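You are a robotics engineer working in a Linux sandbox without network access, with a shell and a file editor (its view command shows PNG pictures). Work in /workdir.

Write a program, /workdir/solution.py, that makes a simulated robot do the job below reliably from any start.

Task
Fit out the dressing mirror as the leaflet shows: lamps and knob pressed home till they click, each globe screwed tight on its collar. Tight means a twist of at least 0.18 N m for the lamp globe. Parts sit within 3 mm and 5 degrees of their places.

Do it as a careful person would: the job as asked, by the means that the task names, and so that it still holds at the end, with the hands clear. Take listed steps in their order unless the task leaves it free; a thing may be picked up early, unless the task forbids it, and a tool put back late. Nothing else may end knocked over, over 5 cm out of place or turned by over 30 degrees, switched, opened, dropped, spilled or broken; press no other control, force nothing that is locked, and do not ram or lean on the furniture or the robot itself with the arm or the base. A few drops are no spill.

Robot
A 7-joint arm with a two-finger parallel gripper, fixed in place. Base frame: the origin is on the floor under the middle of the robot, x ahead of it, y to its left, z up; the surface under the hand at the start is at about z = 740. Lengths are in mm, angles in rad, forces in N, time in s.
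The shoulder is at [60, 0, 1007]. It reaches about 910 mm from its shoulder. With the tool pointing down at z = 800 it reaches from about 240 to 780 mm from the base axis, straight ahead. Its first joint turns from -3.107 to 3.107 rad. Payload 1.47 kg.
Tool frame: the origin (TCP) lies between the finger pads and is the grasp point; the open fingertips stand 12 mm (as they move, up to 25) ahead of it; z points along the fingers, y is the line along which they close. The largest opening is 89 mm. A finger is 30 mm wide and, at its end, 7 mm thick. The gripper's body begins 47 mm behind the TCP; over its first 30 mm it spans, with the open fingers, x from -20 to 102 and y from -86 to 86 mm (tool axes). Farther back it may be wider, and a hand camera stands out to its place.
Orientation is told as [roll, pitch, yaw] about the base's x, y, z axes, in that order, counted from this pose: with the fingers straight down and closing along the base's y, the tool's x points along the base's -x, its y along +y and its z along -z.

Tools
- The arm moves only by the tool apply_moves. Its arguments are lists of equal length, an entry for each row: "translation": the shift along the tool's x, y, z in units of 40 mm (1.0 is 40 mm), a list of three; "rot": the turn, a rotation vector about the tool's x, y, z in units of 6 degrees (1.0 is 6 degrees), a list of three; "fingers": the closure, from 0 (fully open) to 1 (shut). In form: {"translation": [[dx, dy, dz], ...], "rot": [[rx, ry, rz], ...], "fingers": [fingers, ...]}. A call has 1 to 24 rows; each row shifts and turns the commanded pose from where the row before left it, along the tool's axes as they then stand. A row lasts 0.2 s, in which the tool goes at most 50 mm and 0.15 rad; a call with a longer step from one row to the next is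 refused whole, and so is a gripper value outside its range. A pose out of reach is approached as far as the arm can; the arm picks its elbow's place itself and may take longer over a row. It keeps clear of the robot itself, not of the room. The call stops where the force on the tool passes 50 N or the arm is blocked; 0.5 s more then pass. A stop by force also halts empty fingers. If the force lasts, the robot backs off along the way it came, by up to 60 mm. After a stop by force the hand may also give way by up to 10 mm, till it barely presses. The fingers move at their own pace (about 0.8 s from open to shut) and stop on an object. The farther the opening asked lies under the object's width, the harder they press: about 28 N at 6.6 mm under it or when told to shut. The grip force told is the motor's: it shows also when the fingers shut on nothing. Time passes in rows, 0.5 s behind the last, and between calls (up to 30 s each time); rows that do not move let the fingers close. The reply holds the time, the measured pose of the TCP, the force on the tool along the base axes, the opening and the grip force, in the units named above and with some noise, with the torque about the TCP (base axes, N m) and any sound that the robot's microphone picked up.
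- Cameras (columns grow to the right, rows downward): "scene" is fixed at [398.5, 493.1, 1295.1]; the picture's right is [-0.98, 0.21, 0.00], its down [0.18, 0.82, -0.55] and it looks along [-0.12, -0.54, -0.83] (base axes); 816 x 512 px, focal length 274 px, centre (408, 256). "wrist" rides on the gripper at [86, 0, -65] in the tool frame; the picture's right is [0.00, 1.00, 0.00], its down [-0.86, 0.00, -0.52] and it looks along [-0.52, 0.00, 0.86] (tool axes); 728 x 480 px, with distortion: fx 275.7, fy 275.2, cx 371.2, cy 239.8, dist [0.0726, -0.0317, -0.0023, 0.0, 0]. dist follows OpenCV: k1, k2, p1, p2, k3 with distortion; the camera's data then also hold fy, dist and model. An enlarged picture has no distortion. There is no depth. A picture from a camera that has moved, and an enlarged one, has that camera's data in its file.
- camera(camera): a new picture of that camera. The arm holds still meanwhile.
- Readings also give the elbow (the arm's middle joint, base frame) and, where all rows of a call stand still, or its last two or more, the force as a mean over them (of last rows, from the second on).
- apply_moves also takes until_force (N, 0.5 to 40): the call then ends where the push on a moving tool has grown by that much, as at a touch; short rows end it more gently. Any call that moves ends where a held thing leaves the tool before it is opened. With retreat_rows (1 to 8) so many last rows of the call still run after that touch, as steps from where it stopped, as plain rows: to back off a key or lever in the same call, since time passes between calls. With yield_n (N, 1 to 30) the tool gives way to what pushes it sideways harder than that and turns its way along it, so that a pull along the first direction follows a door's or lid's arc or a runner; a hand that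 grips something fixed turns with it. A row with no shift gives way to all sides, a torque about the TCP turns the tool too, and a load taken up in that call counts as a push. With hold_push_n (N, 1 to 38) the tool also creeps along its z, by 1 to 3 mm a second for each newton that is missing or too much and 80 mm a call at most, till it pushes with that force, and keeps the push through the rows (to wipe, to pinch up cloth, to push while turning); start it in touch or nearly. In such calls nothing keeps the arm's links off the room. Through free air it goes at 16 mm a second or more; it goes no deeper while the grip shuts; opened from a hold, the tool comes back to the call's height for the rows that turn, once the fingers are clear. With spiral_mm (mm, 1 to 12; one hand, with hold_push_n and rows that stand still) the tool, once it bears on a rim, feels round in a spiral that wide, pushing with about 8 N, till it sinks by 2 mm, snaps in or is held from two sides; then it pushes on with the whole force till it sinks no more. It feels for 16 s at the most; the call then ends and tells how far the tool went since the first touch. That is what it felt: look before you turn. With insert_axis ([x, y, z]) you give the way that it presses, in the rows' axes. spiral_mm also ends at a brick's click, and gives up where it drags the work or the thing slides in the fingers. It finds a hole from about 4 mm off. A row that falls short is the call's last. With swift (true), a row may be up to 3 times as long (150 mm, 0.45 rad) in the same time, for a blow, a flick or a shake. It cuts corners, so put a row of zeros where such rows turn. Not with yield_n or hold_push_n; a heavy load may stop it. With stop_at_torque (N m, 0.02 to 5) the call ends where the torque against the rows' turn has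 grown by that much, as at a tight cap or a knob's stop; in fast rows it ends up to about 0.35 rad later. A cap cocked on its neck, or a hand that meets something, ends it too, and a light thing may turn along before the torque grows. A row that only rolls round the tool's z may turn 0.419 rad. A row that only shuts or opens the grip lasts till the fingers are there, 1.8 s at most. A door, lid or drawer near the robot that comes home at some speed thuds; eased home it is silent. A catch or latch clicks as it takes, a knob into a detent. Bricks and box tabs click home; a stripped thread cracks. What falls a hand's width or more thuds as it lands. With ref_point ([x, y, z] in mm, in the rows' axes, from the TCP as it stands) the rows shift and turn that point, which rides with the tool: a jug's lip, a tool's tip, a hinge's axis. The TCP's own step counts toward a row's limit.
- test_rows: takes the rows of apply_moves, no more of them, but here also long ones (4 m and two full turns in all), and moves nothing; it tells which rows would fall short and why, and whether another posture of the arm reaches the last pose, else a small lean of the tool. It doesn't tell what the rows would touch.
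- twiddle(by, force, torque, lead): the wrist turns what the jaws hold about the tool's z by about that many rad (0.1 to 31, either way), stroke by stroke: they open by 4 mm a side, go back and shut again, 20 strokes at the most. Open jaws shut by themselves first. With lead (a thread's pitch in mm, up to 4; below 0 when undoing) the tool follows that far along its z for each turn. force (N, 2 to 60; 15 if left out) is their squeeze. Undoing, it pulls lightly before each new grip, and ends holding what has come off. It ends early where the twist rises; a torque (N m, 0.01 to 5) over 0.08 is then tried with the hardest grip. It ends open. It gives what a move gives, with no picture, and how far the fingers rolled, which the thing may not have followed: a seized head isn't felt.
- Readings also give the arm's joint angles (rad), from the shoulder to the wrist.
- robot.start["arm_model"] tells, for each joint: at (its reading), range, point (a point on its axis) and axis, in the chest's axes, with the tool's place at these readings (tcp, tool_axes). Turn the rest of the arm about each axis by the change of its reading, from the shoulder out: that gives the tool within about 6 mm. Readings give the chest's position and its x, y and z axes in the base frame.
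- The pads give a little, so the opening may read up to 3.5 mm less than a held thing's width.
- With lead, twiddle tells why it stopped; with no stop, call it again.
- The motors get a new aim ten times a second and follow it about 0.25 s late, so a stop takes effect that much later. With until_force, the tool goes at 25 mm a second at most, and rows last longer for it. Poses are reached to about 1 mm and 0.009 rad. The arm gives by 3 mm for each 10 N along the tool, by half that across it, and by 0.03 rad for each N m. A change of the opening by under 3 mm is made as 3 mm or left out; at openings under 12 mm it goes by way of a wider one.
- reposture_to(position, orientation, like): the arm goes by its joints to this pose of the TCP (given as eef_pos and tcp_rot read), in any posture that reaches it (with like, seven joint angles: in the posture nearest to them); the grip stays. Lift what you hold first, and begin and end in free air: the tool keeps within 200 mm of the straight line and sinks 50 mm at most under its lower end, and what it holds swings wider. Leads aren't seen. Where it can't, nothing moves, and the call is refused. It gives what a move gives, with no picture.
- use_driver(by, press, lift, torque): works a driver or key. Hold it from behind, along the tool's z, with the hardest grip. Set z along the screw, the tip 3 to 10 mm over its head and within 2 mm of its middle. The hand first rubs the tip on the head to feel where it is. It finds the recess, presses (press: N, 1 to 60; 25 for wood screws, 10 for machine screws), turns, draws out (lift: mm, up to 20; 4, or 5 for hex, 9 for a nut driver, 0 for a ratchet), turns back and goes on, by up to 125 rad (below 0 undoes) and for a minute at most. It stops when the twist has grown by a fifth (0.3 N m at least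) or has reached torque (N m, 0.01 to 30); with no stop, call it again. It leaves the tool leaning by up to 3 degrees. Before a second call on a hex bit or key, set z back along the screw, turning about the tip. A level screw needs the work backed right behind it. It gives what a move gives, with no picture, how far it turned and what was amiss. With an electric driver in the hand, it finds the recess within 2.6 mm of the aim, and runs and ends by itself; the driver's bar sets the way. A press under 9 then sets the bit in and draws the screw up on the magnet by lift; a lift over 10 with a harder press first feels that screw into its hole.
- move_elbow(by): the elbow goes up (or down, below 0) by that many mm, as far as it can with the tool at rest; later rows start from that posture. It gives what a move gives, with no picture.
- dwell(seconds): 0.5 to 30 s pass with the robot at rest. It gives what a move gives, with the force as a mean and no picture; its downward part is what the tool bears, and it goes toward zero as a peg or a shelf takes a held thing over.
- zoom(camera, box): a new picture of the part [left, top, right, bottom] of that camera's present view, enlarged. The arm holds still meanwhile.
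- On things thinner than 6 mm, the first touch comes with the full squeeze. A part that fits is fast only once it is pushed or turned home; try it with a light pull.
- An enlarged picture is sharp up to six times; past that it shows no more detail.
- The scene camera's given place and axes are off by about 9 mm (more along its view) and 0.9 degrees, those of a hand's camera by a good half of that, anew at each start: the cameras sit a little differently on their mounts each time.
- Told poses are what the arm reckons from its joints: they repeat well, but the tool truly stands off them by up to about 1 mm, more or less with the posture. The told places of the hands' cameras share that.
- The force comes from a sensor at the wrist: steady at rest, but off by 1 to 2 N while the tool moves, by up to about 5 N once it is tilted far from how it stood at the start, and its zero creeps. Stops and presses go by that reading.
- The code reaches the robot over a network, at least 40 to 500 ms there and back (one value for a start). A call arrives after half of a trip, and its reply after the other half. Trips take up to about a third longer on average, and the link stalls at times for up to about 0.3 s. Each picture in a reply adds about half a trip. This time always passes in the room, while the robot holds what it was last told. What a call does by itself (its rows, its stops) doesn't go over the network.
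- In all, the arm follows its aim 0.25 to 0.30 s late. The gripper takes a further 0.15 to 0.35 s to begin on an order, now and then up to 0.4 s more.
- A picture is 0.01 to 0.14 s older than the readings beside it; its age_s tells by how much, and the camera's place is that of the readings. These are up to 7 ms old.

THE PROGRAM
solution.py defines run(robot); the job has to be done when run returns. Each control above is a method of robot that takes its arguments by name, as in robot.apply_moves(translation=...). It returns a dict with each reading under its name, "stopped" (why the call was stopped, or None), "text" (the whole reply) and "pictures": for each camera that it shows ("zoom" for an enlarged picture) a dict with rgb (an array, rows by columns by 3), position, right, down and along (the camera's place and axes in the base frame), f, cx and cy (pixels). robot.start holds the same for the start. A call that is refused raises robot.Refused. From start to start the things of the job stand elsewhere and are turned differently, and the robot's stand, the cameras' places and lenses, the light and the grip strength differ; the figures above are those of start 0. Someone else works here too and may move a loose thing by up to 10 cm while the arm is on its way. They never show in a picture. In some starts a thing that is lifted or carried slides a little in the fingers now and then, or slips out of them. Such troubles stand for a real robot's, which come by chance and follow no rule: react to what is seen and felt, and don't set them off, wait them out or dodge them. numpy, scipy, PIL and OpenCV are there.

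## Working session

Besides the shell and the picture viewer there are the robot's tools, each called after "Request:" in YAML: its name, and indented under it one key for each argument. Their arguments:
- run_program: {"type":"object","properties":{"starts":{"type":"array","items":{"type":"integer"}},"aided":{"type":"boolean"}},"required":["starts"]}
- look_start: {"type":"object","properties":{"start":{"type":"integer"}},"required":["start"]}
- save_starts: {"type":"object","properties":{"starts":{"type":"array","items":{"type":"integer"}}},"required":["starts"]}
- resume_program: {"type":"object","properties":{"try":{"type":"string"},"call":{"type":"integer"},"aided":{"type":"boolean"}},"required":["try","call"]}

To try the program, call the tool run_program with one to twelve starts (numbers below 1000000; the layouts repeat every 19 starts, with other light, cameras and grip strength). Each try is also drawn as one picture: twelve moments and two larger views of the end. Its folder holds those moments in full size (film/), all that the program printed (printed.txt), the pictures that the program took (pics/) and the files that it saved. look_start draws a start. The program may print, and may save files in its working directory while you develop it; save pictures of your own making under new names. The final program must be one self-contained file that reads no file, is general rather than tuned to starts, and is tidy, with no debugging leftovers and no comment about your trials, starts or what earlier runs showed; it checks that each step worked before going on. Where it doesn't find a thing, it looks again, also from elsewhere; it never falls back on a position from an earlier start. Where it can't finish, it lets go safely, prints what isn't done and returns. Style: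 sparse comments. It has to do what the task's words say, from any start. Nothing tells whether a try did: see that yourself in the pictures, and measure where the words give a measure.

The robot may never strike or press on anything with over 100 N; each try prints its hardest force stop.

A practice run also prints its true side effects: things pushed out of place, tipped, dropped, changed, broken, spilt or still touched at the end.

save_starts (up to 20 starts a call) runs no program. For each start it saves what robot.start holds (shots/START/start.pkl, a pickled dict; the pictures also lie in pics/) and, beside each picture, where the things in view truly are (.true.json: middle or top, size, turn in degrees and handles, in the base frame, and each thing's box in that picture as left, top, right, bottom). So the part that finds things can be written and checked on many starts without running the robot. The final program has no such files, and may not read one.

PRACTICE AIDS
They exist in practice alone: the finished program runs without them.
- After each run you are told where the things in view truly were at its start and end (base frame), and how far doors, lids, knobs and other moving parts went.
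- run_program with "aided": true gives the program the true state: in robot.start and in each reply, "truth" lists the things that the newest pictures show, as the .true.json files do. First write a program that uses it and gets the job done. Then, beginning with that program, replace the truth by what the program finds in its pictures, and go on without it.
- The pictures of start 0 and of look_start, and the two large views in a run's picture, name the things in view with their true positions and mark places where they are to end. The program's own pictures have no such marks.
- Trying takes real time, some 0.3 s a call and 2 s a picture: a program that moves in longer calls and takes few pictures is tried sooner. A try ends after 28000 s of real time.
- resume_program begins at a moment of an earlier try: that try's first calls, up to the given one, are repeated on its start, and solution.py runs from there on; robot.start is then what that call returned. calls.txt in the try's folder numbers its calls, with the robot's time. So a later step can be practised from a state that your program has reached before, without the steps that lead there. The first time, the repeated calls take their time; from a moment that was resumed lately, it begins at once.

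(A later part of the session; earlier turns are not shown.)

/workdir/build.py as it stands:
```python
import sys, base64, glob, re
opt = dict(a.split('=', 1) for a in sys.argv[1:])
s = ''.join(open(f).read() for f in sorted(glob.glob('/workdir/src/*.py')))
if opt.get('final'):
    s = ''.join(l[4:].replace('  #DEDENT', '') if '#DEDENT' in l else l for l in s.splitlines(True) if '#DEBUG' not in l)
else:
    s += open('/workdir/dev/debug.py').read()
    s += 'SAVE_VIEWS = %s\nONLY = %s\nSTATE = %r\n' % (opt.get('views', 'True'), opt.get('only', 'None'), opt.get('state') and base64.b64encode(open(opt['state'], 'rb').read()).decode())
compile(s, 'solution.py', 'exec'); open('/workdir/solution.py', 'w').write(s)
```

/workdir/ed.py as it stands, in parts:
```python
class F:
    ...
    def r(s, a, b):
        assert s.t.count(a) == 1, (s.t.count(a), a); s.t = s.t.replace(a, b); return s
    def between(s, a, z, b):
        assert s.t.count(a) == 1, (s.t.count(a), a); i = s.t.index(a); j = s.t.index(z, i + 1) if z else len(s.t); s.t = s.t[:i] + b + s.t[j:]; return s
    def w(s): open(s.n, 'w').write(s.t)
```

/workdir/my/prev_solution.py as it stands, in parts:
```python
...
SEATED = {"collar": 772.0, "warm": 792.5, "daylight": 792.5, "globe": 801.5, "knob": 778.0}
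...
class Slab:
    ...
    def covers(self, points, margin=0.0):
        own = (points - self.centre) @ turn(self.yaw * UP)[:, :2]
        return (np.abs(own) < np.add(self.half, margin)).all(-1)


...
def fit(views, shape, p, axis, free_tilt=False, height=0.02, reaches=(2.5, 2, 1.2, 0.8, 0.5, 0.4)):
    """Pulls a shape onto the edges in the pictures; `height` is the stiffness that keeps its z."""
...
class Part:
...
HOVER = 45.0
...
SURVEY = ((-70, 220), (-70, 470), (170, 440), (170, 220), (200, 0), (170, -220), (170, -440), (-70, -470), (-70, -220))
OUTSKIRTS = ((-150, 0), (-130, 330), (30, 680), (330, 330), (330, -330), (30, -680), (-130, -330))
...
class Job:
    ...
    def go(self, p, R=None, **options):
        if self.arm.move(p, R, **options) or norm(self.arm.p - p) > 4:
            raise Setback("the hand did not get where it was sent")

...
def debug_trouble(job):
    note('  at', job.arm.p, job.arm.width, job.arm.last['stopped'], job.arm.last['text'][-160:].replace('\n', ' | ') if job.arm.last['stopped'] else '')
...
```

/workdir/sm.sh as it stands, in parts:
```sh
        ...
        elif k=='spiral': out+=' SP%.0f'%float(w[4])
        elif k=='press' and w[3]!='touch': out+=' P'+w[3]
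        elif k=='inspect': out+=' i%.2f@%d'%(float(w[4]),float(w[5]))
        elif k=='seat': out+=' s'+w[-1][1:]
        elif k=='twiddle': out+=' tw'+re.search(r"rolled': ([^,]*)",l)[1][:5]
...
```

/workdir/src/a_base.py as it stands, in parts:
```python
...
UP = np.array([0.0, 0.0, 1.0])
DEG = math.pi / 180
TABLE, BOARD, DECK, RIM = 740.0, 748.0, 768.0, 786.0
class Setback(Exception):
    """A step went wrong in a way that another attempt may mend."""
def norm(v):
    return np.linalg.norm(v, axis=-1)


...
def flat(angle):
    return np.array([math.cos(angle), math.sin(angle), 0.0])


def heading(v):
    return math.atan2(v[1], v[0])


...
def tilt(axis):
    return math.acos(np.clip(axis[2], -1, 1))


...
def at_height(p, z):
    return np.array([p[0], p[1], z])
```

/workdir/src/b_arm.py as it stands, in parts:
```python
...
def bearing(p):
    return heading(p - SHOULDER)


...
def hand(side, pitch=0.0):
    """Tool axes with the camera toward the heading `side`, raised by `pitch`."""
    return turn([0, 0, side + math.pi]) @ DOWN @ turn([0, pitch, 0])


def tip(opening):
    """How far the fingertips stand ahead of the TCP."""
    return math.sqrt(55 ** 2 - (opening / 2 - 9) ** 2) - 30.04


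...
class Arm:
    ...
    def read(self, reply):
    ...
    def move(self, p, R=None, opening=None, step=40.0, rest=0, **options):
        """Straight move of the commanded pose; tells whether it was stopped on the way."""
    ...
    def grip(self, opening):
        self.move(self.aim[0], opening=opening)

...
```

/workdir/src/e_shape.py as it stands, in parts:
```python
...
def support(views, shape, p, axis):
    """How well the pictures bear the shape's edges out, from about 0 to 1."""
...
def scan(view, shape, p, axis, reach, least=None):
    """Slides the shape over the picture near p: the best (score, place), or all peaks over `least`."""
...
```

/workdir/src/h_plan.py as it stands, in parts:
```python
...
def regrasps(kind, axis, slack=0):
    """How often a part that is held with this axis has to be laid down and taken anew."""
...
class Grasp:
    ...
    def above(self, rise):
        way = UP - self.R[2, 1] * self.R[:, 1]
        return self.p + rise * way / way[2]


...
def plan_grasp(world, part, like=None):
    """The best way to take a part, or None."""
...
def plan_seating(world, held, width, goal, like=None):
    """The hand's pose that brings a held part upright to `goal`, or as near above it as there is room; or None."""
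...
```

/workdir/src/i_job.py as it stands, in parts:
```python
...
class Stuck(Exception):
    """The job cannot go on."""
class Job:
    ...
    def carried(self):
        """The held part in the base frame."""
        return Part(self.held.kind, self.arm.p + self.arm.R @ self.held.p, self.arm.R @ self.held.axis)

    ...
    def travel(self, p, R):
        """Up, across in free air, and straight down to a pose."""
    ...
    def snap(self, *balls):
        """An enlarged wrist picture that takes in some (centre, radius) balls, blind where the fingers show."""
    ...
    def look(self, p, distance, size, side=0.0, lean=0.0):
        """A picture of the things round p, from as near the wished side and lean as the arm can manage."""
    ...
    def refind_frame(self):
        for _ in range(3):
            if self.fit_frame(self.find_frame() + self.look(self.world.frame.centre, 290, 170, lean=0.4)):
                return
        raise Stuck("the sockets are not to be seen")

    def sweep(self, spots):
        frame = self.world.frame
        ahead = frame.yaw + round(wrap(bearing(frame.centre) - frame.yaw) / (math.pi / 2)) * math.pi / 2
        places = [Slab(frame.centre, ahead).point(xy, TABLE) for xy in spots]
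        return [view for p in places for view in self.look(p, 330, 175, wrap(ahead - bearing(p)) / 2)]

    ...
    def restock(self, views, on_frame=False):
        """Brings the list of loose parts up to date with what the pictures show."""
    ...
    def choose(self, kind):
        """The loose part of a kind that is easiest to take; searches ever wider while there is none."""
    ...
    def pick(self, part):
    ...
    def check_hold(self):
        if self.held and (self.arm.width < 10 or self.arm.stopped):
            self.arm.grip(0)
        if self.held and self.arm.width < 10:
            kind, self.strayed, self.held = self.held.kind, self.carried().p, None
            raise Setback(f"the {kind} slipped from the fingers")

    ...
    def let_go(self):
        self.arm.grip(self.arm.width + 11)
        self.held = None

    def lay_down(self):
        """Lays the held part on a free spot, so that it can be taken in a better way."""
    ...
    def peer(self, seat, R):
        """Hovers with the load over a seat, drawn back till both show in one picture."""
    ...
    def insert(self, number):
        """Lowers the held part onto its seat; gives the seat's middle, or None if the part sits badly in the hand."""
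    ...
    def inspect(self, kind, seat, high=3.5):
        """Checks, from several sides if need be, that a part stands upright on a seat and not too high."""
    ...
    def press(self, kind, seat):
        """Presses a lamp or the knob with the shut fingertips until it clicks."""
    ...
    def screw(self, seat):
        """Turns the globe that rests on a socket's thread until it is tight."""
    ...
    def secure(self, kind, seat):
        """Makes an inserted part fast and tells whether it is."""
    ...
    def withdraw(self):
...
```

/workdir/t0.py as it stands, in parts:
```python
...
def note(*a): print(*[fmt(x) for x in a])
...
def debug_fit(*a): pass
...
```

```bash
cd /workdir; cat ed.py; python3 - <<'E'
from ed import F
F('b_arm').r('''        self.width, self.stopped = reply["width"], reply.get("stopped")
''','''        self.force = np.array(reply["wrist_force"], float)
        self.width, self.stopped = reply["width"], reply.get("stopped")
''').w()
f=F('i_job')
f.r('''            place, self.strayed = at_height(self.strayed, BOARD), None
            self.restock(''','''            place, self.strayed = at_height(self.strayed, BOARD), None
            if world.frame.covers(place, 120):
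                self.refind_frame()
            self.restock(''')
f.r('''        for spots in (((0, 0),) + SURVEY, OUTSKIRTS, ((30, 60), (-30, -60)) + SURVEY, None):
            parts = [part for part in world.parts if part.kind == kind and len(part.failed) < 5]
            if any(part.score > 0.8 for part in parts) or (parts and spots is not OUTSKIRTS and len(parts[0].failed) < 1):
                break
            if spots is None:
                raise Stuck(f"no loose {kind} is to be found")
            self.restock(self.sweep(spots), on_frame=True)
''','''        for spots, sure in SEARCHES:
            if any(part.score > sure for part in world.stock(kind)):
                break
            self.refind_frame()
            self.restock(self.sweep(spots), on_frame=True)
        if not world.stock(kind):
            raise Stuck(f"no loose {kind} is to be found")
''')
f.r("return min(parts, key=effort)","return min(world.stock(kind), key=effort)")
f.r('''ENGAGED =''','''SEARCHES = ((((0, 0),) + SURVEY, 0.75), (OUTSKIRTS, 0.75), (((30, 60), (-30, -60)) + SURVEY, 0))
ENGAGED =''')
f.r('''        self.go(grasp.above(HOVER), step=15)
        if arm.width''','''        if world.frame.covers(part.p) and arm.move(grasp.above(8), step=1.5, until_force=5) and arm.width > 10:
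            self.let_go()
            raise Setback(f"that {part.kind} is fast on the frame")
        self.go(grasp.above(HOVER), step=15)
        if arm.width''')
f.between('''        for p in [expected] + [p for _, p in scan(view, shape, expected, UP, 5)]:''','''    def peer(''','''        guesses = [expected] + [p for _, p in scan(view, shape, expected, UP, 7)]
        places = [fit([view], shape, p, UP, height=5)[0] for p in guesses]
        score, p = max(((support([view], shape, p, UP), p) for p in places), key=lambda found: found[0])
        note("seat", p - expected, score)  #DEBUG
        debug_fit(self, view, (shape, p, UP), "seat")  #DEBUG
        if score < 0.33 or norm(p - expected) > 2:
            self.refind_frame()
            if norm(self.world.seat(number, z) - expected) > 1.5:
                raise Setback("the frame has moved")
        return p if score > 0.33 and norm(p - expected) < 3.5 else expected

''')
f.between('''        arm.move(p - 4 * UP, step=1.5, until_force=4)
        note("press touch"''','''    def screw(''','''        self.go(p + 4 * UP, step=5, until_force=10)
        zero, load = arm.force, np.zeros(3)
        while "snap" not in arm.sounds and load[2] < FIRMEST and arm.p[2] > p[2] - 3 and not arm.stopped:
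            # The arm yields outward under load, so the push slants inward and gives way to any side force.
            push = -UP - 0.4 * flat(bearing(p))
            if load[2] < 2:
                push, touch = -UP, arm.aim[0]
            depth = np.clip((FIRMEST + 2 - load[2]) / 3, 0.7, 3)
            arm.move(arm.aim[0] + depth * push + 0.4 * at_height(load, 0), step=1.5, until_force=25)
            load = arm.force - zero
            note("  push", arm.aim[0] - p, arm.p - p, load, arm.sounds)  #DEBUG
        note("press", "%.0f" % load[2], arm.sounds, arm.stopped)  #DEBUG
        arm.move(touch, step=2.5)
        arm.move(p + HOVER * UP)
        return "snap" in arm.sounds

''')
f.r("zero, load = arm.force, np.zeros(3)","zero, load, touch = arm.force, np.zeros(3), arm.aim[0]")
f.r("TIGHT = 0.3\n","TIGHT = 0.3\nFIRMEST = 46.0\n")
f.between('''    def screw(self, seat):''','''        self.held = None
        for _ in range(3):
            reply''','''    def screw(self, seat):
        """Turns the globe that rests on a socket's thread until it is tight."""
        arm = self.arm
        if not self.held:
            arm.grip(66)
            globe = Part("globe", np.array([0, 0, tip(47) - 8]), -UP)
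            pose = plan_seating(self.world, globe, 52, at_height(seat, SEATED["globe"] + 4))
            if pose is None:
                raise Setback("the globe is out of reach")
            self.travel(pose[0] + HOVER * UP, pose[1])
            self.go(pose[0], step=5, until_force=6)
        elif norm((arm.p - seat)[:2]) > 1.5 or tilt(-arm.R[:, 2]) > 3 * DEG:
            p = at_height(seat, self.carried().p[2] + tip(arm.width) - 8)
            arm.grip(arm.width + 14)
            self.go(p, hand(heading(arm.R[:, 0])), step=10)
''')
f.between('''    def secure(self, kind, seat):''','''    def withdraw(''','''    def secure(self, kind, seat):
        """Makes a part that stands on its seat fast and tells whether it is."""
        arm = self.arm
        if kind == "globe":
            return self.screw(seat) and self.inspect(kind, seat)
        if self.held:
            self.let_go()
            arm.move(arm.aim[0] + (HOVER + 8) * UP)
        if kind == "collar":
            return self.inspect(kind, seat)
        return "snap" in arm.sounds or (self.inspect(kind, seat, 12) and self.press(kind, seat))

    def place(self, kind, number):
        """Gets a part onto a seat, taking it anew as often as need be; gives the seat's middle."""
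        world = self.world
        for _ in range(5):
            self.check_hold()
            if not self.held:
                part, seat = self.choose(kind), world.seat(number, SEATED[kind])
                if norm((part.p - seat)[:2]) < 3 and part.p[2] < seat[2] + 8 and tilt(part.axis) < 10 * DEG and self.doubts < 2:
                    world.parts.remove(part)
                    return seat
                self.pick(part)
                self.balks = self.doubts = 0
            self.balks += 1
            seat = None if self.balks > 3 or regrasps(kind, self.held.axis, 7) else self.insert(number)
            if seat is not None:
                return seat
            self.lay_down()
        raise Setback(f"the {kind} does not sit well in the hand")

    def install(self, kind, number):
        self.arm.sounds, self.doubts = "", 0
        for _ in range(12):
            try:
                seat = self.place(kind, number)
                if self.secure(kind, seat):
                    return self.world.fitted[number].append(kind)
                self.strayed = seat
                self.doubts += 1
                raise Setback(f"the {kind} is not home")
            except (Setback, self.robot.Refused) as trouble:
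                print(f"Trying again: {trouble}")
                note("TROUBLE", trouble)  #DEBUG
                debug_trouble(self)  #DEBUG
        raise Stuck(f"the {kind} could not be fitted")

''')
f.r('''        self.strayed = None

    # ---- moving''','''        self.strayed = None
        self.balks = self.doubts = 0

    # ---- moving''')
f.w()
F('g_world').r('''    def fitted_parts(self):''','''    def stock(self, kind):
        return [part for part in self.parts if part.kind == kind and len(part.failed) < 5]

    def fitted_parts(self):''').w()
E
python3 build.py views=False; grep -n "sounds" src/*.py | grep -v DEBUG
```

```text
class F:
    def __init__(s, n): s.n = f'/workdir/src/{n}.py'; s.t = open(s.n).read()
    def r(s, a, b):
        assert s.t.count(a) == 1, (s.t.count(a), a); s.t = s.t.replace(a, b); return s
    def between(s, a, z, b):
        assert s.t.count(a) == 1, (s.t.count(a), a); i = s.t.index(a); j = s.t.index(z, i + 1) if z else len(s.t); s.t = s.t[:i] + b + s.t[j:]; return s
    def w(s): open(s.n, 'w').write(s.t)
src/b_arm.py:73:        self.sounds = ""
src/b_arm.py:84:        self.sounds += str(reply.get("heard") or "")
src/i_job.py:381:        while "snap" not in arm.sounds and load[2] < FIRMEST and arm.p[2] > p[2] - 3 and not arm.stopped:
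src/i_job.py:393:        return "snap" in arm.sounds
src/i_job.py:431:        return "snap" in arm.sounds or (self.inspect(kind, seat, 12) and self.press(kind, seat))
src/i_job.py:453:        self.arm.sounds, self.doubts = "", 0
```

```bash
cd /workdir; python3 - <<'E'
from ed import F
f=F('i_job')
f.r('''    def choose(self, kind):
        """The loose part of a kind that is easiest to take; searches ever wider while there is none."""''','''    def search(self, kind):
        """The loose parts of a kind; looks where one strayed, and ever wider while there is none."""''')
f.r('''            raise Stuck(f"no loose {kind} is to be found")

        def effort(part):
            grasp = plan_grasp(world, part)
            doubt = 3 * len(part.failed) + 100 * max(0.9 - part.score, 0)
            return (grasp.cost if grasp else 60) + doubt - 20 * world.frame.covers(part.p)

        return min(world.stock(kind), key=effort)
''','''            raise Stuck(f"no loose {kind} is to be found")
        return world.stock(kind)

    def effort(self, part):
        """The cost of taking a part; one that lies on the frame is in the way and goes first."""
        grasp = plan_grasp(self.world, part)
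        doubt = 3 * len(part.failed) + 100 * max(0.9 - part.score, 0)
        return (grasp.cost if grasp else 60) + doubt - 20 * self.world.frame.covers(part.p)
''')
f.r('''                part, seat = self.choose(kind), world.seat(number, SEATED[kind])
                if norm((part.p - seat)[:2]) < 3 and part.p[2] < seat[2] + 8 and tilt(part.axis) < 10 * DEG and self.doubts < 2:
                    world.parts.remove(part)
                    return seat
                self.pick(part)
''','''                parts, seat = self.search(kind), world.seat(number, SEATED[kind])
                for part in parts if self.doubts < 3 else []:
                    if norm((part.p - seat)[:2]) < 3 and part.p[2] < seat[2] + 8 and tilt(part.axis) < 10 * DEG:
                        world.parts.remove(part)
                        return seat
                self.pick(min(parts, key=self.effort))
''')
f.r("self.balks > 3","self.balks > 2")
f.r('''                seat = self.place(kind, number)
                if self.secure(kind, seat):
                    return self.world.fitted[number].append(kind)
                self.strayed = seat
                self.doubts += 1
                raise Setback(f"the {kind} is not home")
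''','''                self.strayed = self.place(kind, number)
                self.doubts += 1
                if not self.secure(kind, self.strayed):
                    raise Setback(f"the {kind} is not home")
                self.strayed = None
                return self.world.fitted[number].append(kind)
''')
f.r('''        self.arm.sounds, self.doubts = "", 0
''','''        self.arm.sounds, self.doubts = "", 0
''')
f.r('''            self.travel(p + (room + 35) * UP, R)
''','''            self.travel(p + (room + 35) * UP, R)
            arm.sounds = ""
''')
f.w()
E
sed -i "s/elif k=='press' and w\[3\]!='touch': out+=' P'+w\[3\]/elif k=='press': out+=' P'+w[3]+('' if 'snap' in l else '-NOSNAP')/; s/elif k=='seat': out+=' s'+w\[-1\]\[1:\]/elif k=='seat': out+=' s'+w[-1][1:]+(lambda d:'(%.1f)'%d if d>1.2 else '')(sum(float(x)**2 for x in re.search(r'\\\\[(.*)\\\\]',l)[1].split())**.5)/" sm.sh; ./sm.sh 029_start4 | head -14 | cut -c1-200; python3 build.py
```

```text
##### 029_start4

60s #17 collar0: g(t14 c1 p2) s.68 ins14/14 i0.80@-1
118s #21 collar1: g(t0 c3 p-0) s.58 ins18/18 i0.89@-2
154s #25 collar2: g(t0 c2 p-0) s.54 ins15/18* i1.15@0
188s #29 collar3: g(t1 c3 p1) s.54 ins18/18 i0.87@-2
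220s #33 collar4: g(t0 c2 p-0) s.53 ins19/18 i1.06@-1
254s #37 collar5: g(t14 c8 p2) s.53 ins15/16 i0.95@-3
285s #41 warm0: g(t90 c9 p-25) s.61 ins6/7 i1.77@0 Ptouch-NOSNAP P32 i1.67@0
335s #46 warm1: g(t90 c9 p-25) s.59 ins12/12 i1.57@0 Ptouch-NOSNAP P32 i1.61@-2
379s #51 warm2: g(t90 c13 p-12) lay g(t90 c6 p-25) !!#56 the fingers missed the warm!! gone-warm g(t90 c5 p-25) s.58(2.4) ins7/7 i1.69@1 Ptouch-NOSNAP P32 i0.63@-3
474s #61 warm3: g(t90 c18 p0) lay g(t90 c5 p-25) s.38(1.4) ins6/6 i1.68@0 Ptouch-NOSNAP P32 i0.41@8 i0.15@3 i0.23@7 !!#71 the warm is not home!! REF REF g(t1 c1 p1) !!#103 the hand did not get where i
888 #134 end real 1102
```

```bash
cd /workdir; python3 - <<'E'
import pickle,zlib
s=pickle.loads(zlib.decompress(open('runs/029_start4/s/warm1.z','rb').read())); print(s['clock'])
E
awk '$2>333 && $2<338' runs/029_start4/calls.txt; python3 build.py state=runs/029_start4/s/warm1.z "only=[('warm',1),('warm',2),('warm',3)]"
```

```text
335.4
164 333.8 s apply_moves
165 335.4 s apply_moves
166 335.6 s zoom
167 337.8 s reposture_to
```

Request:
resume_program:
  try: "029_start4"
  call: 165
  aided: true

```text
start 4: the program ran to its end; ended at 580 s after 149 calls; force stops 0; side effects: none; picture: runs/032_start4/film.png
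truly, at the start (base frame, mm): mirror frame middle [393.0, 420.0, 763.0], turned -47.0 degrees; lamp collar middle [87.0, 643.0, 752.0], turned 170.0 degrees; lamp collar middle [148.0, 580.0, 752.0], turned -45.0 degrees; lamp collar middle [197.0, 532.0, 752.0], turned -45.0 degrees; lamp collar middle [35.0, 559.0, 752.0], turned 178.0 degrees; lamp collar middle [69.0, 496.0, 748.0], turned -115.0 degrees; lamp collar middle [143.0, 426.0, 749.0], turned -5.0 degrees; warm lamp capsule middle [205.0, 770.0, 748.0], turned 69.0 degrees; lamp globe middle [444.0, 151.0, 773.0], turned 160.0 degrees; daylight lamp capsule middle [230.0, 799.0, 748.0], turned 176.0 degrees; lamp globe middle [723.0, -6.0, 763.0], turned 44.0 degrees; warm lamp capsule middle [287.0, 699.0, 748.0], turned -65.0 degrees; lamp globe middle [515.0, 240.0, 773.0], turned 63.0 degrees; warm lamp capsule middle [281.0, 594.0, 756.0], turned 50.0 degrees; lamp globe middle [631.0, 204.0, 773.0], turned 104.0 degrees; daylight lamp capsule middle [258.0, 553.0, 756.0], turned 122.0 degrees
truly, at the end (base frame, mm): mirror frame middle [397.0, 426.0, 763.0], turned -48.0 degrees; lamp collar middle [474.0, 340.0, 772.0], turned 135.0 degrees; lamp collar middle [533.0, 394.0, 772.0], turned -90.0 degrees; lamp collar middle [261.0, 457.0, 772.0], turned -46.0 degrees; lamp collar middle [378.0, 564.0, 772.0], turned 174.0 degrees; lamp collar middle [320.0, 511.0, 772.0], turned -97.0 degrees; daylight lamp capsule middle [230.0, 799.0, 748.0], turned 176.0 degrees; lamp globe middle [723.0, -6.0, 763.0], turned 44.0 degrees; warm lamp capsule middle [534.0, 394.0, 793.0], turned 86.0 degrees; lamp globe middle [515.0, 240.0, 773.0], turned 63.0 degrees; warm lamp capsule middle [261.0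, 457.0, 793.0], turned 157.0 degrees; lamp globe middle [631.0, 204.0, 773.0], turned 104.0 degrees; daylight lamp capsule middle [258.0, 553.0, 756.0], turned 122.0 degrees; lamp globe middle [598.0, 285.0, 773.0], turned -43.0 degrees; warm lamp capsule middle [379.0, 565.0, 793.0], turned 107.0 degrees; lamp globe middle [715.0, 175.0, 773.0], turned -38.0 degrees
Trying again: the fingers missed the warm
Not done: daylight on socket 5, daylight on socket 6, globe on socket 1, globe on socket 2, globe on socket 3, globe on socket 4, globe on socket 5, globe on socket 6, knob on the shaft
```

```bash
cd /workdir; ./sm.sh 032_start4; grep -E "push|press|seat|frame" runs/032_start4/log.txt | cut -c1-160
```

```text
##### 032_start4

335s #0 warm1: g(t90 c9 p-25) s.59 ins11/12 i1.57@1 P33
387s #4 warm2: g(t90 c13 p-12) lay g(t90 c5 p-25) !!#9 the fingers missed the warm!! gone-warm g(t90 c6 p-25) s.58 ins7/8 i1.63@0 P23
488s #13 warm3: g(t90 c17 p0) lay g(t90 c6 p-25) s.60(1.4) ins7/6 i1.69@1 P27
579s #23 daylight4:
579s #23 daylight5:
579s #23 globe0:
579s #23 globe1:
579s #23 globe2:
579s #23 globe3:
579s #23 globe4:
579s #23 globe5:
579s #23 knob6:
579 #23 end real 535
 355 #3 seat [-0.5  0.2 -0. ] 0.59
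 373 #4   push [0. 0. 1.] [0.7 0.4 0.9] [ 0.2 -0.2  1.2] 
 374 #4   push [ 0.1 -0.1 -2. ] [0.6 0.7 0.8] [ 0.2 -1.   5.3] 
 375 #4   push [-0.3 -1.6 -5. ] [0.7 0.7 0.7] [-0.6 -1.1  9.7] 
 377 #4   push [-1.  -3.1 -8. ] [0.8 0.4 0.7] [-0.8 -0.7 13.9] 
 378 #4   push [ -1.8  -4.5 -11. ] [0.4 0.2 0.6] [ 0.3 -0.4 17.8] 
 379 #4   push [ -2.2  -5.8 -14. ] [0.6 0.2 0.5] [-0.4 -0.7 21. ] 
 381 #4   push [ -2.8  -7.1 -17. ] [ 0.3 -0.4  0.6] [-0.2 -0.3 25.1] 
 382 #4   push [ -3.4  -8.4 -20. ] [ 0.3 -0.4  0.5] [-0.5 -1.1 29.6] 
 383 #4   push [ -4.1  -9.9 -23. ] [ 0.3 -0.3 -0.4] [-0.7 -0.6 32.7] snap
 383 #4 press 33 snap None
 457 #12 seat [-0.7  0.2  0. ] 0.58
 475 #13   push [0. 0. 1.] [-0.   0.3  1.2] [0.  0.1 0.4] 
 476 #13   push [ 0.  0. -2.] [0.9 0.8 1.2] [-1.2 -0.9  4.6] 
 477 #13   push [-1.4 -1.1 -5. ] [0.6 0.6 1.1] [-0.8 -0.7  8.4] 
 479 #13   push [-2.6 -2.1 -8. ] [-0.1  0.3  0.8] [ 0.4  0.  11.1] 
 480 #13   push [ -3.4  -2.9 -11. ] [-0.1  0.3  0.8] [ 0.1  0.1 14.7] 
 481 #13   push [ -4.3  -3.6 -14. ] [-0.2  0.2  0.7] [-0.1 -0.4 18.2] 
 483 #13   push [ -5.3  -4.5 -17. ] [-0.5  0.1  0.6] [-0.3 -0.4 20.6] 
 484 #13   push [ -6.3  -5.5 -20. ] [-0.5 -0.  -0.6] [ 1.   0.1 22.6] snap
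 484 #13 press 23 snap None
 549 #22 seat [-0.8  1.1  0. ] 0.60
 564 #23   push [0. 0. 1.] [-0.1  0.   1. ] [0.  0.1 0.4] 
 566 #23   push [ 0.  0. -2.] [0.3 0.4 0.9] [-0.9 -0.9  4.6] 
 567 #23   push [-0.9 -1.4 -5. ] [ 0.2 -0.2  0.8] [-0.1  0.2  7.3] 
 568 #23   push [-1.6 -2.3 -8. ] [ 0.3 -0.3  0.6] [-0.5 -0.3 10.9] 
 570 #23   push [ -2.4  -3.5 -11. ] [ 0.2 -0.5  0.5] [-0.6 -0.1 14.5] 
 571 #23   push [ -3.2  -4.6 -14. ] [ 0.1 -0.8  0.4] [ 0.1  0.6 17. ] 
 572 #23   push [ -3.7  -5.4 -17. ] [ 0.1 -1.1  0.3] [-0.2  0.  20.6] 
 574 #23   push [ -4.4  -6.4 -20. ] [ 0.3 -1.5  0.1] [-0.8  0.1 24.1] 
 575 #23   push [ -5.3  -7.4 -23. ] [-0.1 -1.1 -0.8] [-0.5  1.5 27. ] snap
 575 #23 press 27 snap None
```

```bash
cd /workdir; tail -8 runs/032_start4/calls.txt; python3 - <<'E'
import pickle, cv2, numpy as np, glob
for f in sorted(glob.glob(f'runs/032_start4/v/*.pkl')):
    d=pickle.load(open(f,'rb'))
    print(f[-7:],[(t['centre']) for t in d['truth'] if 'frame' in t['name']],end=' ')
print(d['tp'])
E
```

```text
307 569.6 s apply_moves
308 570.9 s apply_moves
309 572.2 s apply_moves
310 573.5 s apply_moves
311 574.8 s apply_moves
312 577.7 s apply_moves
313 578.8 s apply_moves
314 580.0 s apply_moves
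001.pkl [[393.0, 420.0, 763.0]] 002.pkl [[393.0, 420.0, 763.0]] 003.pkl [[393.0, 420.0, 763.0]] 004.pkl [[393.0, 420.0, 763.0]] 005.pkl [[393.0, 420.0, 763.0]] 006.pkl [[393.0, 420.0, 763.0]] 007.pkl [[393.0, 420.0, 763.0]] 008.pkl [[393.0, 420.0, 763.0]] 009.pkl [[393.0, 420.0, 763.0]] 010.pkl [[393.0, 420.0, 763.0]] 011.pkl [[393.0, 420.0, 763.0]] 012.pkl [[393.0, 420.0, 763.0]] 013.pkl [[393.0, 420.0, 763.0]] 014.pkl [[396.0, 421.0, 763.0]] 015.pkl [[396.0, 421.0, 763.0]] 016.pkl [[396.0, 421.0, 763.0]] 017.pkl [[396.0, 421.0, 763.0]] 018.pkl [[396.0, 421.0, 763.0]] 019.pkl [[396.0, 421.0, 763.0]] 020.pkl [[396.0, 421.0, 763.0]] 021.pkl [[396.0, 421.0, 763.0]] 022.pkl [[396.0, 421.0, 763.0]] 023.pkl [[396.0, 421.0, 763.0]] [352.8        571.1        862.81166207]
```

```bash
cd /workdir; cat src/a_base.py src/b_arm.py > solution.py; cat >> solution.py <<'E'

def run(robot):
    np.set_printoptions(precision=1, suppress=True, linewidth=200)
    arm=Arm(robot); arm.closure=1.0
    p=arm.p-np.array([-0.1,-1.1,-0.8]); a=p+[-5.3,-7.4,-23.]; arm.aim=(a,arm.R); t=p+[0,0,1]
    print(arm.force,arm.q,arm.R)
    for k in list(np.arange(1,9)/8)+[1,1.1,1.2]:
        arm.move(a+(t-a)*k,step=2.5,until_force=40); print(arm.aim[0]-p,arm.p-p,arm.force,arm.stopped,arm.sounds)
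    arm.move(p+45*UP)
E
```

```text
(no output)
```

Request:
resume_program:
  try: "032_start4"
  call: 311

```text
start 4: the program ran to its end; ended at 589 s after 12 calls; force stops 0; side effects: none; picture: runs/033_start4/film.png
truly, at the start (base frame, mm): mirror frame middle [393.0, 420.0, 763.0], turned -47.0 degrees; lamp collar middle [87.0, 643.0, 752.0], turned 170.0 degrees; lamp collar middle [148.0, 580.0, 752.0], turned -45.0 degrees; lamp collar middle [197.0, 532.0, 752.0], turned -45.0 degrees; lamp collar middle [35.0, 559.0, 752.0], turned 178.0 degrees; lamp collar middle [69.0, 496.0, 748.0], turned -115.0 degrees; lamp collar middle [143.0, 426.0, 749.0], turned -5.0 degrees; warm lamp capsule middle [205.0, 770.0, 748.0], turned 69.0 degrees; lamp globe middle [444.0, 151.0, 773.0], turned 160.0 degrees; daylight lamp capsule middle [230.0, 799.0, 748.0], turned 176.0 degrees; lamp globe middle [723.0, -6.0, 763.0], turned 44.0 degrees; warm lamp capsule middle [287.0, 699.0, 748.0], turned -65.0 degrees; lamp globe middle [515.0, 240.0, 773.0], turned 63.0 degrees; warm lamp capsule middle [281.0, 594.0, 756.0], turned 50.0 degrees; lamp globe middle [631.0, 204.0, 773.0], turned 104.0 degrees; daylight lamp capsule middle [258.0, 553.0, 756.0], turned 122.0 degrees
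truly, at the end (base frame, mm): mirror frame middle [397.0, 426.0, 763.0], turned -48.0 degrees; lamp collar middle [474.0, 340.0, 772.0], turned 135.0 degrees; lamp collar middle [533.0, 394.0, 772.0], turned -90.0 degrees; lamp collar middle [261.0, 457.0, 772.0], turned -46.0 degrees; lamp collar middle [378.0, 564.0, 772.0], turned 174.0 degrees; lamp collar middle [320.0, 511.0, 772.0], turned -97.0 degrees; lamp globe middle [444.0, 151.0, 773.0], turned 160.0 degrees; daylight lamp capsule middle [230.0, 799.0, 748.0], turned 176.0 degrees; lamp globe middle [723.0, -6.0, 763.0], turned 44.0 degrees; warm lamp capsule middle [534.0, 394.0, 793.0], turned 86.0 degrees; lamp globe middle [515.0, 240.0, 773.0], turned 63.0 degrees; lamp globe middle [631.0, 204.0, 773.0], turned 104.0 degrees; daylight lamp capsule middle [258.0, 553.0, 756.0], turned 122.0 degrees; lamp globe middle [598.0, 285.0, 773.0], turned -43.0 degrees; warm lamp capsule middle [379.0, 565.0, 793.0], turned 107.0 degrees; lamp globe middle [715.0, 175.0, 773.0], turned -38.0 degrees
[ 0.   1.2 26.7] [ 1.6  0.8 -0.8  1.4  0.6  1.1  2.8] [[-0.5 -0.9  0. ]
 [-0.9  0.5  0. ]
 [-0.   0.  -1. ]]
[ -4.6  -6.5 -20. ] [ 0.  -1.  -0.7] [ 0.3  1.2 22.6] None snap
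[ -4.   -5.5 -17. ] [ 0.1 -0.9 -0.7] [ 0.3  1.3 20. ] None snap
[ -3.3  -4.6 -14. ] [ 0.1 -0.8 -0.6] [ 0.8  1.7 16.4] None snap
[ -2.7  -3.7 -11. ] [ 0.2 -0.8 -0.5] [ 0.9  2.1 12.6] None snap
[-2.  -2.8 -8. ] [ 0.1 -0.2 -0.5] [0.7 1.8 8.8] None snap
[-1.3 -1.9 -5. ] [ 0.3  0.  -0.4] [ 0.  -0.5  6.3] None snap
[-0.7 -0.9 -2. ] [ 0.3  0.  -0.4] [-0.2  0.1  2.8] None snap
[0. 0. 1.] [ 2.  -0.3  0.3] [ 0.8  0.  -0.4] None snap
[0. 0. 1.] [ 1.8 -0.1  0.6] [ 0.7 -0.2 -0.4] None snap
[0.5 0.7 3.4] [1.7 1.1 2.9] [ 0.6 -0.2 -0.3] None snap
[1.1 1.5 5.8] [2.6 1.5 5.1] [ 0.6 -0.2 -0.6] None snap
```

```bash
cd /workdir; awk '$1>=296 && $1<=304' runs/032_start4/calls.txt; cat src/a_base.py src/b_arm.py > solution.py; cat >> solution.py <<'E'

def run(robot):
    np.set_printoptions(precision=1, suppress=True, linewidth=200)
    arm=Arm(robot); arm.closure=1.0
    p=arm.p-4*UP; zero, load = arm.force, np.zeros(3)
    def show():
        r=robot.zoom(camera='wrist',box=[200,150,540,480])
        print(arm.aim[0]-p,arm.p-p,arm.force-zero,arm.sounds,[(t['name'][:6],t['centre'],t['tilt']) for t in r['truth'] if 'frame' in t['name'] or 'warm' in t['name']])
    print(p); show()
    while "snap" not in arm.sounds and load[2] < 40:
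        push = -UP - 0.4 * flat(bearing(p))
        if load[2] < 2:
            push, touch = -UP, arm.aim[0]
        arm.move(arm.aim[0] + 3 * push + 0.4 * at_height(load, 0), step=1.5, until_force=25)
        load = arm.force - zero
        show()
    arm.move(touch, step=2.5); show()
    arm.move(p+45*UP); show()
E
```

```text
296 555.4 s apply_moves
297 556.7 s apply_moves
298 557.8 s apply_moves
299 558.0 s zoom
300 559.7 s apply_moves
301 561.9 s reposture_to
302 563.2 s apply_moves
303 564.3 s apply_moves
304 565.6 s apply_moves
```

Request:
resume_program:
  try: "032_start4"
  call: 302
  aided: true

```text
start 4: the program ran to its end; ended at 583 s after 23 calls; force stops 0; side effects: none; picture: runs/034_start4/film.png
truly, at the start (base frame, mm): mirror frame middle [393.0, 420.0, 763.0], turned -47.0 degrees; lamp collar middle [87.0, 643.0, 752.0], turned 170.0 degrees; lamp collar middle [148.0, 580.0, 752.0], turned -45.0 degrees; lamp collar middle [197.0, 532.0, 752.0], turned -45.0 degrees; lamp collar middle [35.0, 559.0, 752.0], turned 178.0 degrees; lamp collar middle [69.0, 496.0, 748.0], turned -115.0 degrees; lamp collar middle [143.0, 426.0, 749.0], turned -5.0 degrees; warm lamp capsule middle [205.0, 770.0, 748.0], turned 69.0 degrees; lamp globe middle [444.0, 151.0, 773.0], turned 160.0 degrees; daylight lamp capsule middle [230.0, 799.0, 748.0], turned 176.0 degrees; lamp globe middle [723.0, -6.0, 763.0], turned 44.0 degrees; warm lamp capsule middle [287.0, 699.0, 748.0], turned -65.0 degrees; lamp globe middle [515.0, 240.0, 773.0], turned 63.0 degrees; warm lamp capsule middle [281.0, 594.0, 756.0], turned 50.0 degrees; lamp globe middle [631.0, 204.0, 773.0], turned 104.0 degrees; daylight lamp capsule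 middle [258.0, 553.0, 756.0], turned 122.0 degrees
truly, at the end (base frame, mm): mirror frame middle [397.0, 426.0, 763.0], turned -48.0 degrees; lamp collar middle [474.0, 340.0, 772.0], turned 135.0 degrees; lamp collar middle [533.0, 394.0, 772.0], turned -90.0 degrees; lamp collar middle [261.0, 457.0, 772.0], turned -46.0 degrees; lamp collar middle [378.0, 564.0, 772.0], turned 174.0 degrees; lamp collar middle [320.0, 511.0, 772.0], turned -97.0 degrees; lamp globe middle [444.0, 151.0, 773.0], turned 160.0 degrees; daylight lamp capsule middle [230.0, 799.0, 748.0], turned 176.0 degrees; lamp globe middle [723.0, -6.0, 763.0], turned 44.0 degrees; warm lamp capsule middle [534.0, 394.0, 793.0], turned 86.0 degrees; lamp globe middle [515.0, 240.0, 773.0], turned 63.0 degrees; lamp globe middle [631.0, 204.0, 773.0], turned 104.0 degrees; daylight lamp capsule middle [258.0, 553.0, 756.0], turned 122.0 degrees; lamp globe middle [598.0, 285.0, 773.0], turned -43.0 degrees; warm lamp capsule middle [379.0, 565.0, 793.0], turned 107.0 degrees; lamp globe middle [715.0, 175.0, 773.0], turned -38.0 degrees
[373.3 558.7 835.8]
[0. 0. 4.] [0. 0. 4.] [0. 0. 0.]  [('mirror', [397.0, 426.0, 763.0], 0), ('warm l', [415.0, 287.0, 793.0], 0), ('warm l', [534.0, 394.0, 793.0], 0), ('warm l', [261.0, 457.0, 793.0], 0)]
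[0. 0. 1.] [0.2 0.5 1.1] [-0.2  0.1  0.1]  [('mirror', [397.0, 426.0, 763.0], 0), ('warm l', [415.0, 287.0, 793.0], 0), ('warm l', [534.0, 394.0, 793.0], 0), ('warm l', [261.0, 457.0, 793.0], 0)]
[-0.1  0.  -2. ] [0.7 1.  1.1] [-0.4 -0.6  4.2]  [('mirror', [397.0, 426.0, 763.0], 0), ('warm l', [415.0, 287.0, 793.0], 0), ('warm l', [534.0, 394.0, 793.0], 0), ('warm l', [261.0, 457.0, 793.0], 0)]
[-0.8 -1.2 -5. ] [0.5 0.6 1. ] [0.4 0.1 7.3]  [('mirror', [397.0, 426.0, 763.0], 0), ('warm l', [415.0, 287.0, 793.0], 0), ('warm l', [534.0, 394.0, 793.0], 0), ('warm l', [261.0, 457.0, 793.0], 0)]
[-1.3 -2.3 -8. ] [0.6 0.6 0.8] [-0.1  0.1 10.7]  [('mirror', [397.0, 426.0, 763.0], 0), ('warm l', [415.0, 287.0, 793.0], 0), ('warm l', [534.0, 394.0, 793.0], 0), ('warm l', [261.0, 457.0, 793.0], 0)]
[ -1.9  -3.3 -11. ] [0.6 0.5 0.7] [-0.4 -0.4 14.4]  [('mirror', [397.0, 426.0, 763.0], 0), ('warm l', [415.0, 287.0, 793.0], 0), ('warm l', [534.0, 394.0, 793.0], 0), ('warm l', [261.0, 457.0, 793.0], 0)]
[ -2.6  -4.5 -14. ] [ 0.8 -0.2  0.7] [-0.3  0.7 16.7]  [('mirror', [397.0, 426.0, 763.0], 0), ('warm l', [415.0, 287.0, 793.0], 0), ('warm l', [534.0, 394.0, 793.0], 0), ('warm l', [261.0, 457.0, 793.0], 0)]
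[ -3.3  -5.2 -17. ] [ 0.6 -0.1  0.6] [ 0.   0.1 20.4]  [('mirror', [397.0, 426.0, 763.0], 0), ('warm l', [415.0, 287.0, 793.0], 0), ('warm l', [534.0, 394.0, 793.0], 0), ('warm l', [261.0, 457.0, 793.0], 0)]
[ -3.9  -6.2 -20. ] [ 0.8 -0.5  0.5] [-0.6  0.2 24.2]  [('mirror', [397.0, 426.0, 763.0], 0), ('warm l', [415.0, 287.0, 793.0], 0), ('warm l', [534.0, 394.0, 793.0], 0), ('warm l', [261.0, 457.0, 793.0], 0)]
[ -4.7  -7.2 -23. ] [ 0.2 -0.3 -0.7] [-0.6  1.3 26.9] snap [('mirror', [397.0, 426.0, 763.0], 0), ('warm l', [415.0, 287.0, 793.0], 0), ('warm l', [534.0, 394.0, 793.0], 0), ('warm l', [261.0, 457.0, 793.0], 0)]
[0. 0. 1.] [1.4 0.7 0.7] [0.1 0.3 0.2] snap [('mirror', [397.0, 426.0, 763.0], 0), ('warm l', [415.0, 287.0, 793.0], 0), ('warm l', [534.0, 394.0, 793.0], 0), ('warm l', [261.0, 457.0, 793.0], 0)]
[ 0.  0. 45.] [ 0.6  0.4 45.4] [0.  0.2 0. ] snap [('mirror', [397.0, 426.0, 763.0], 0), ('warm l', [415.0, 287.0, 793.0], 0), ('warm l', [534.0, 394.0, 793.0], 0), ('warm l', [261.0, 457.0, 793.0], 0)]
```

```bash
cd /workdir; python3 - <<'E'
from ed import F
f=F('i_job')
f.between('''    def screw(self, seat):''','''        self.held = None
        for _ in range(3):
            reply''','''    def screw(self, globe):
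        """Turns a globe that rests on a socket's thread until it is tight."""
        arm, seat = self.arm, globe.p
        if not self.held:
            self.grasp(globe)
        if norm((arm.p - seat)[:2]) > 1.5 or tilt(-arm.R[:, 2]) > 3 * DEG:
            p = at_height(seat, self.carried().p[2] + tip(arm.width) - 8)
            arm.grip(arm.width + 14)
            self.go(p, hand(heading(arm.R[:, 0])), step=10)
''')
f.between('''    def secure(self, kind, seat):''','''    def withdraw(''','''    def secure(self, part):
        """Makes a part that stands on its seat fast and tells whether it is."""
        arm, kind, seat = self.arm, part.kind, part.p
        if kind == "globe":
            return self.screw(part) and self.inspect(kind, seat)
        if self.held:
            self.let_go()
            arm.move(arm.aim[0] + (HOVER + 8) * UP)
        if kind == "collar":
            return self.inspect(kind, seat)
        return "snap" in arm.sounds or (self.inspect(kind, seat, 12) and self.press(kind, seat))

    def place(self, kind, number):
        """Gets a part onto a seat, taking it anew as often as need be, and gives it as it stands there."""
        world = self.world
        for _ in range(5):
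            self.check_hold()
            if not self.held:
                parts, seat = self.search(kind), world.seat(number, SEATED[kind])
                for part in parts if self.doubts < 3 else []:
                    if norm((part.p - seat)[:2]) < 3 and part.p[2] < seat[2] + 8 and tilt(part.axis) < 10 * DEG:
                        part.p, part.axis = seat, UP
                        return part
                self.pick(min(parts, key=self.effort))
                self.balks = self.doubts = 0
            self.balks += 1
            seat = None if self.balks > 2 or regrasps(kind, self.held.axis, 7) else self.insert(number)
            if seat is not None:
                world.parts.append(Part(kind, at_height(seat, SEATED[kind]), UP))
                return world.parts[-1]
            self.lay_down()
        raise Setback(f"the {kind} does not sit well in the hand")

    def install(self, kind, number):
        world = self.world
        self.arm.sounds, self.doubts = "", 0
        for _ in range(12):
            try:
                part = self.place(kind, number)
                self.strayed, self.doubts = part.p, self.doubts + 1
                if not self.secure(part):
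                    raise Setback(f"the {kind} is not home")
                self.strayed = None
                world.parts.remove(part)
                return world.fitted[number].append(kind)
            except (Setback, self.robot.Refused) as trouble:
                print(f"Trying again: {trouble}")
                note("TROUBLE", trouble)  #DEBUG
                debug_trouble(self)  #DEBUG
        raise Stuck(f"the {kind} could not be fitted")

''')
f.between('''    def pick(self, part):''','''        grasp = plan_grasp(world, part)
        for _ in range(3):''','''    def grasp(self, part, views=()):
        """Shuts the fingers on a part, after a last look from the hover."""
        world, arm = self.world, self.arm
''')
f.r("views = views[:1] + [self.snap((part.p, 36))]","views = [*views[:1], self.snap((part.p, 36))]")
f.between('''        world.parts.remove(part)
        self.held = Part(part.kind, (part.p - arm.p)''','''        if world.frame.covers(part.p) and arm.move''','''        self.held = Part(part.kind, (part.p - arm.p) @ arm.R * [1, 0, 1], part.axis @ arm.R)
        return grasp

    def pick(self, part):
        world, arm = self.world, self.arm
        others = [x for x in world.parts if x is not part]
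        views = self.look(part.p, 225, 80)
        self.restock(views)
        twins = [x for x in world.parts if x.kind == part.kind and x not in others]
        if not twins:
            self.strayed = part.p
            raise Setback(f"the {part.kind} is not where it was")
        part = min(twins, key=lambda x: norm(x.p - part.p))
        grasp = self.grasp(part, views)
''')
f.r('''            raise Setback(f"that {part.kind} is fast on the frame")
''','''            raise Setback(f"that {part.kind} is fast on the frame")
        world.parts.remove(part)
''')
f.w()
E
python3 build.py; sed -n '/def grasp/,/def check_hold/p' src/i_job.py | grep -v DEBUG
```

```text
    def grasp(self, part, views=()):
        """Shuts the fingers on a part, after a last look from the hover."""
        world, arm = self.world, self.arm
        grasp = plan_grasp(world, part)
        for _ in range(3):
            if grasp is None:
                part.failed += (DOWN,)
                raise Setback(f"there is no room to take the {part.kind}")
            arm.grip(grasp.opening + 8)
            self.travel(grasp.above(HOVER), grasp.R)
            views = [*views[:1], self.snap((part.p, 36))]
            again = settle(world, views, part.kind, part.p, 5, [part.axis])
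            if again is None or likeness(views[-1:], part.kind, again.p, again.axis) < 0.4:
                part.failed += (grasp.R,)
                raise Setback(f"the {part.kind} does not show under the hand")
            part.p, part.axis = again.p, again.axis
            before, grasp = grasp, plan_grasp(world, part, grasp.R)
            if grasp and norm(rotvec(before.R.T @ grasp.R)) < 0.3:
                break
        else:
            raise Setback(f"no grasp on the {part.kind} holds up")
        part.failed += (grasp.R,)
        self.go(grasp.above(HOVER - 10), grasp.R, opening=grasp.opening)
        if arm.move(grasp.p, step=3, until_force=5):
            if arm.p[2] > grasp.p[2] + 2:
                raise Setback(f"the fingers met something beside the {part.kind}")
            arm.move(arm.p + 0.7 * UP)
        arm.grip(0)
        if not 12 < arm.width < grasp.width + 3:
            arm.grip(grasp.opening)
            raise Setback(f"the fingers missed the {part.kind}")
        self.held = Part(part.kind, (part.p - arm.p) @ arm.R * [1, 0, 1], part.axis @ arm.R)
        return grasp

    def pick(self, part):
        world, arm = self.world, self.arm
        others = [x for x in world.parts if x is not part]
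        views = self.look(part.p, 225, 80)
        self.restock(views)
        twins = [x for x in world.parts if x.kind == part.kind and x not in others]
        if not twins:
            self.strayed = part.p
            raise Setback(f"the {part.kind} is not where it was")
        part = min(twins, key=lambda x: norm(x.p - part.p))
        grasp = self.grasp(part, views)
        if world.frame.covers(part.p) and arm.move(grasp.above(8), step=1.5, until_force=5) and arm.width > 10:
            self.let_go()
            raise Setback(f"that {part.kind} is fast on the frame")
        world.parts.remove(part)
        self.go(grasp.above(HOVER), step=15)
        if arm.width < grasp.width - 3.5:
            self.gauge(self.snap((self.carried().p, 34)))

    def check_hold(self):
```

```bash
cd /workdir; python3 - <<'E'
from ed import F
f=F('i_job')
f.r('''        if norm((arm.p - seat)[:2]) > 1.5 or tilt(-arm.R[:, 2]) > 3 * DEG:
            p = at_height(seat, self.carried().p[2] + tip(arm.width) - 8)
            arm.grip(arm.width + 14)
            self.go(p, hand(heading(arm.R[:, 0])), step=10)
        self.held = None
''','''        p = at_height(seat, self.carried().p[2] + tip(arm.width) - 8)
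        self.held = None
        if norm((arm.p - seat)[:2]) > 1.5 or tilt(-arm.R[:, 2]) > 3 * DEG:
            arm.grip(arm.width + 14)
            self.go(p, hand(heading(arm.R[:, 0])), step=10)
''').w()
E
python3 build.py
```

```text
(no output)
```

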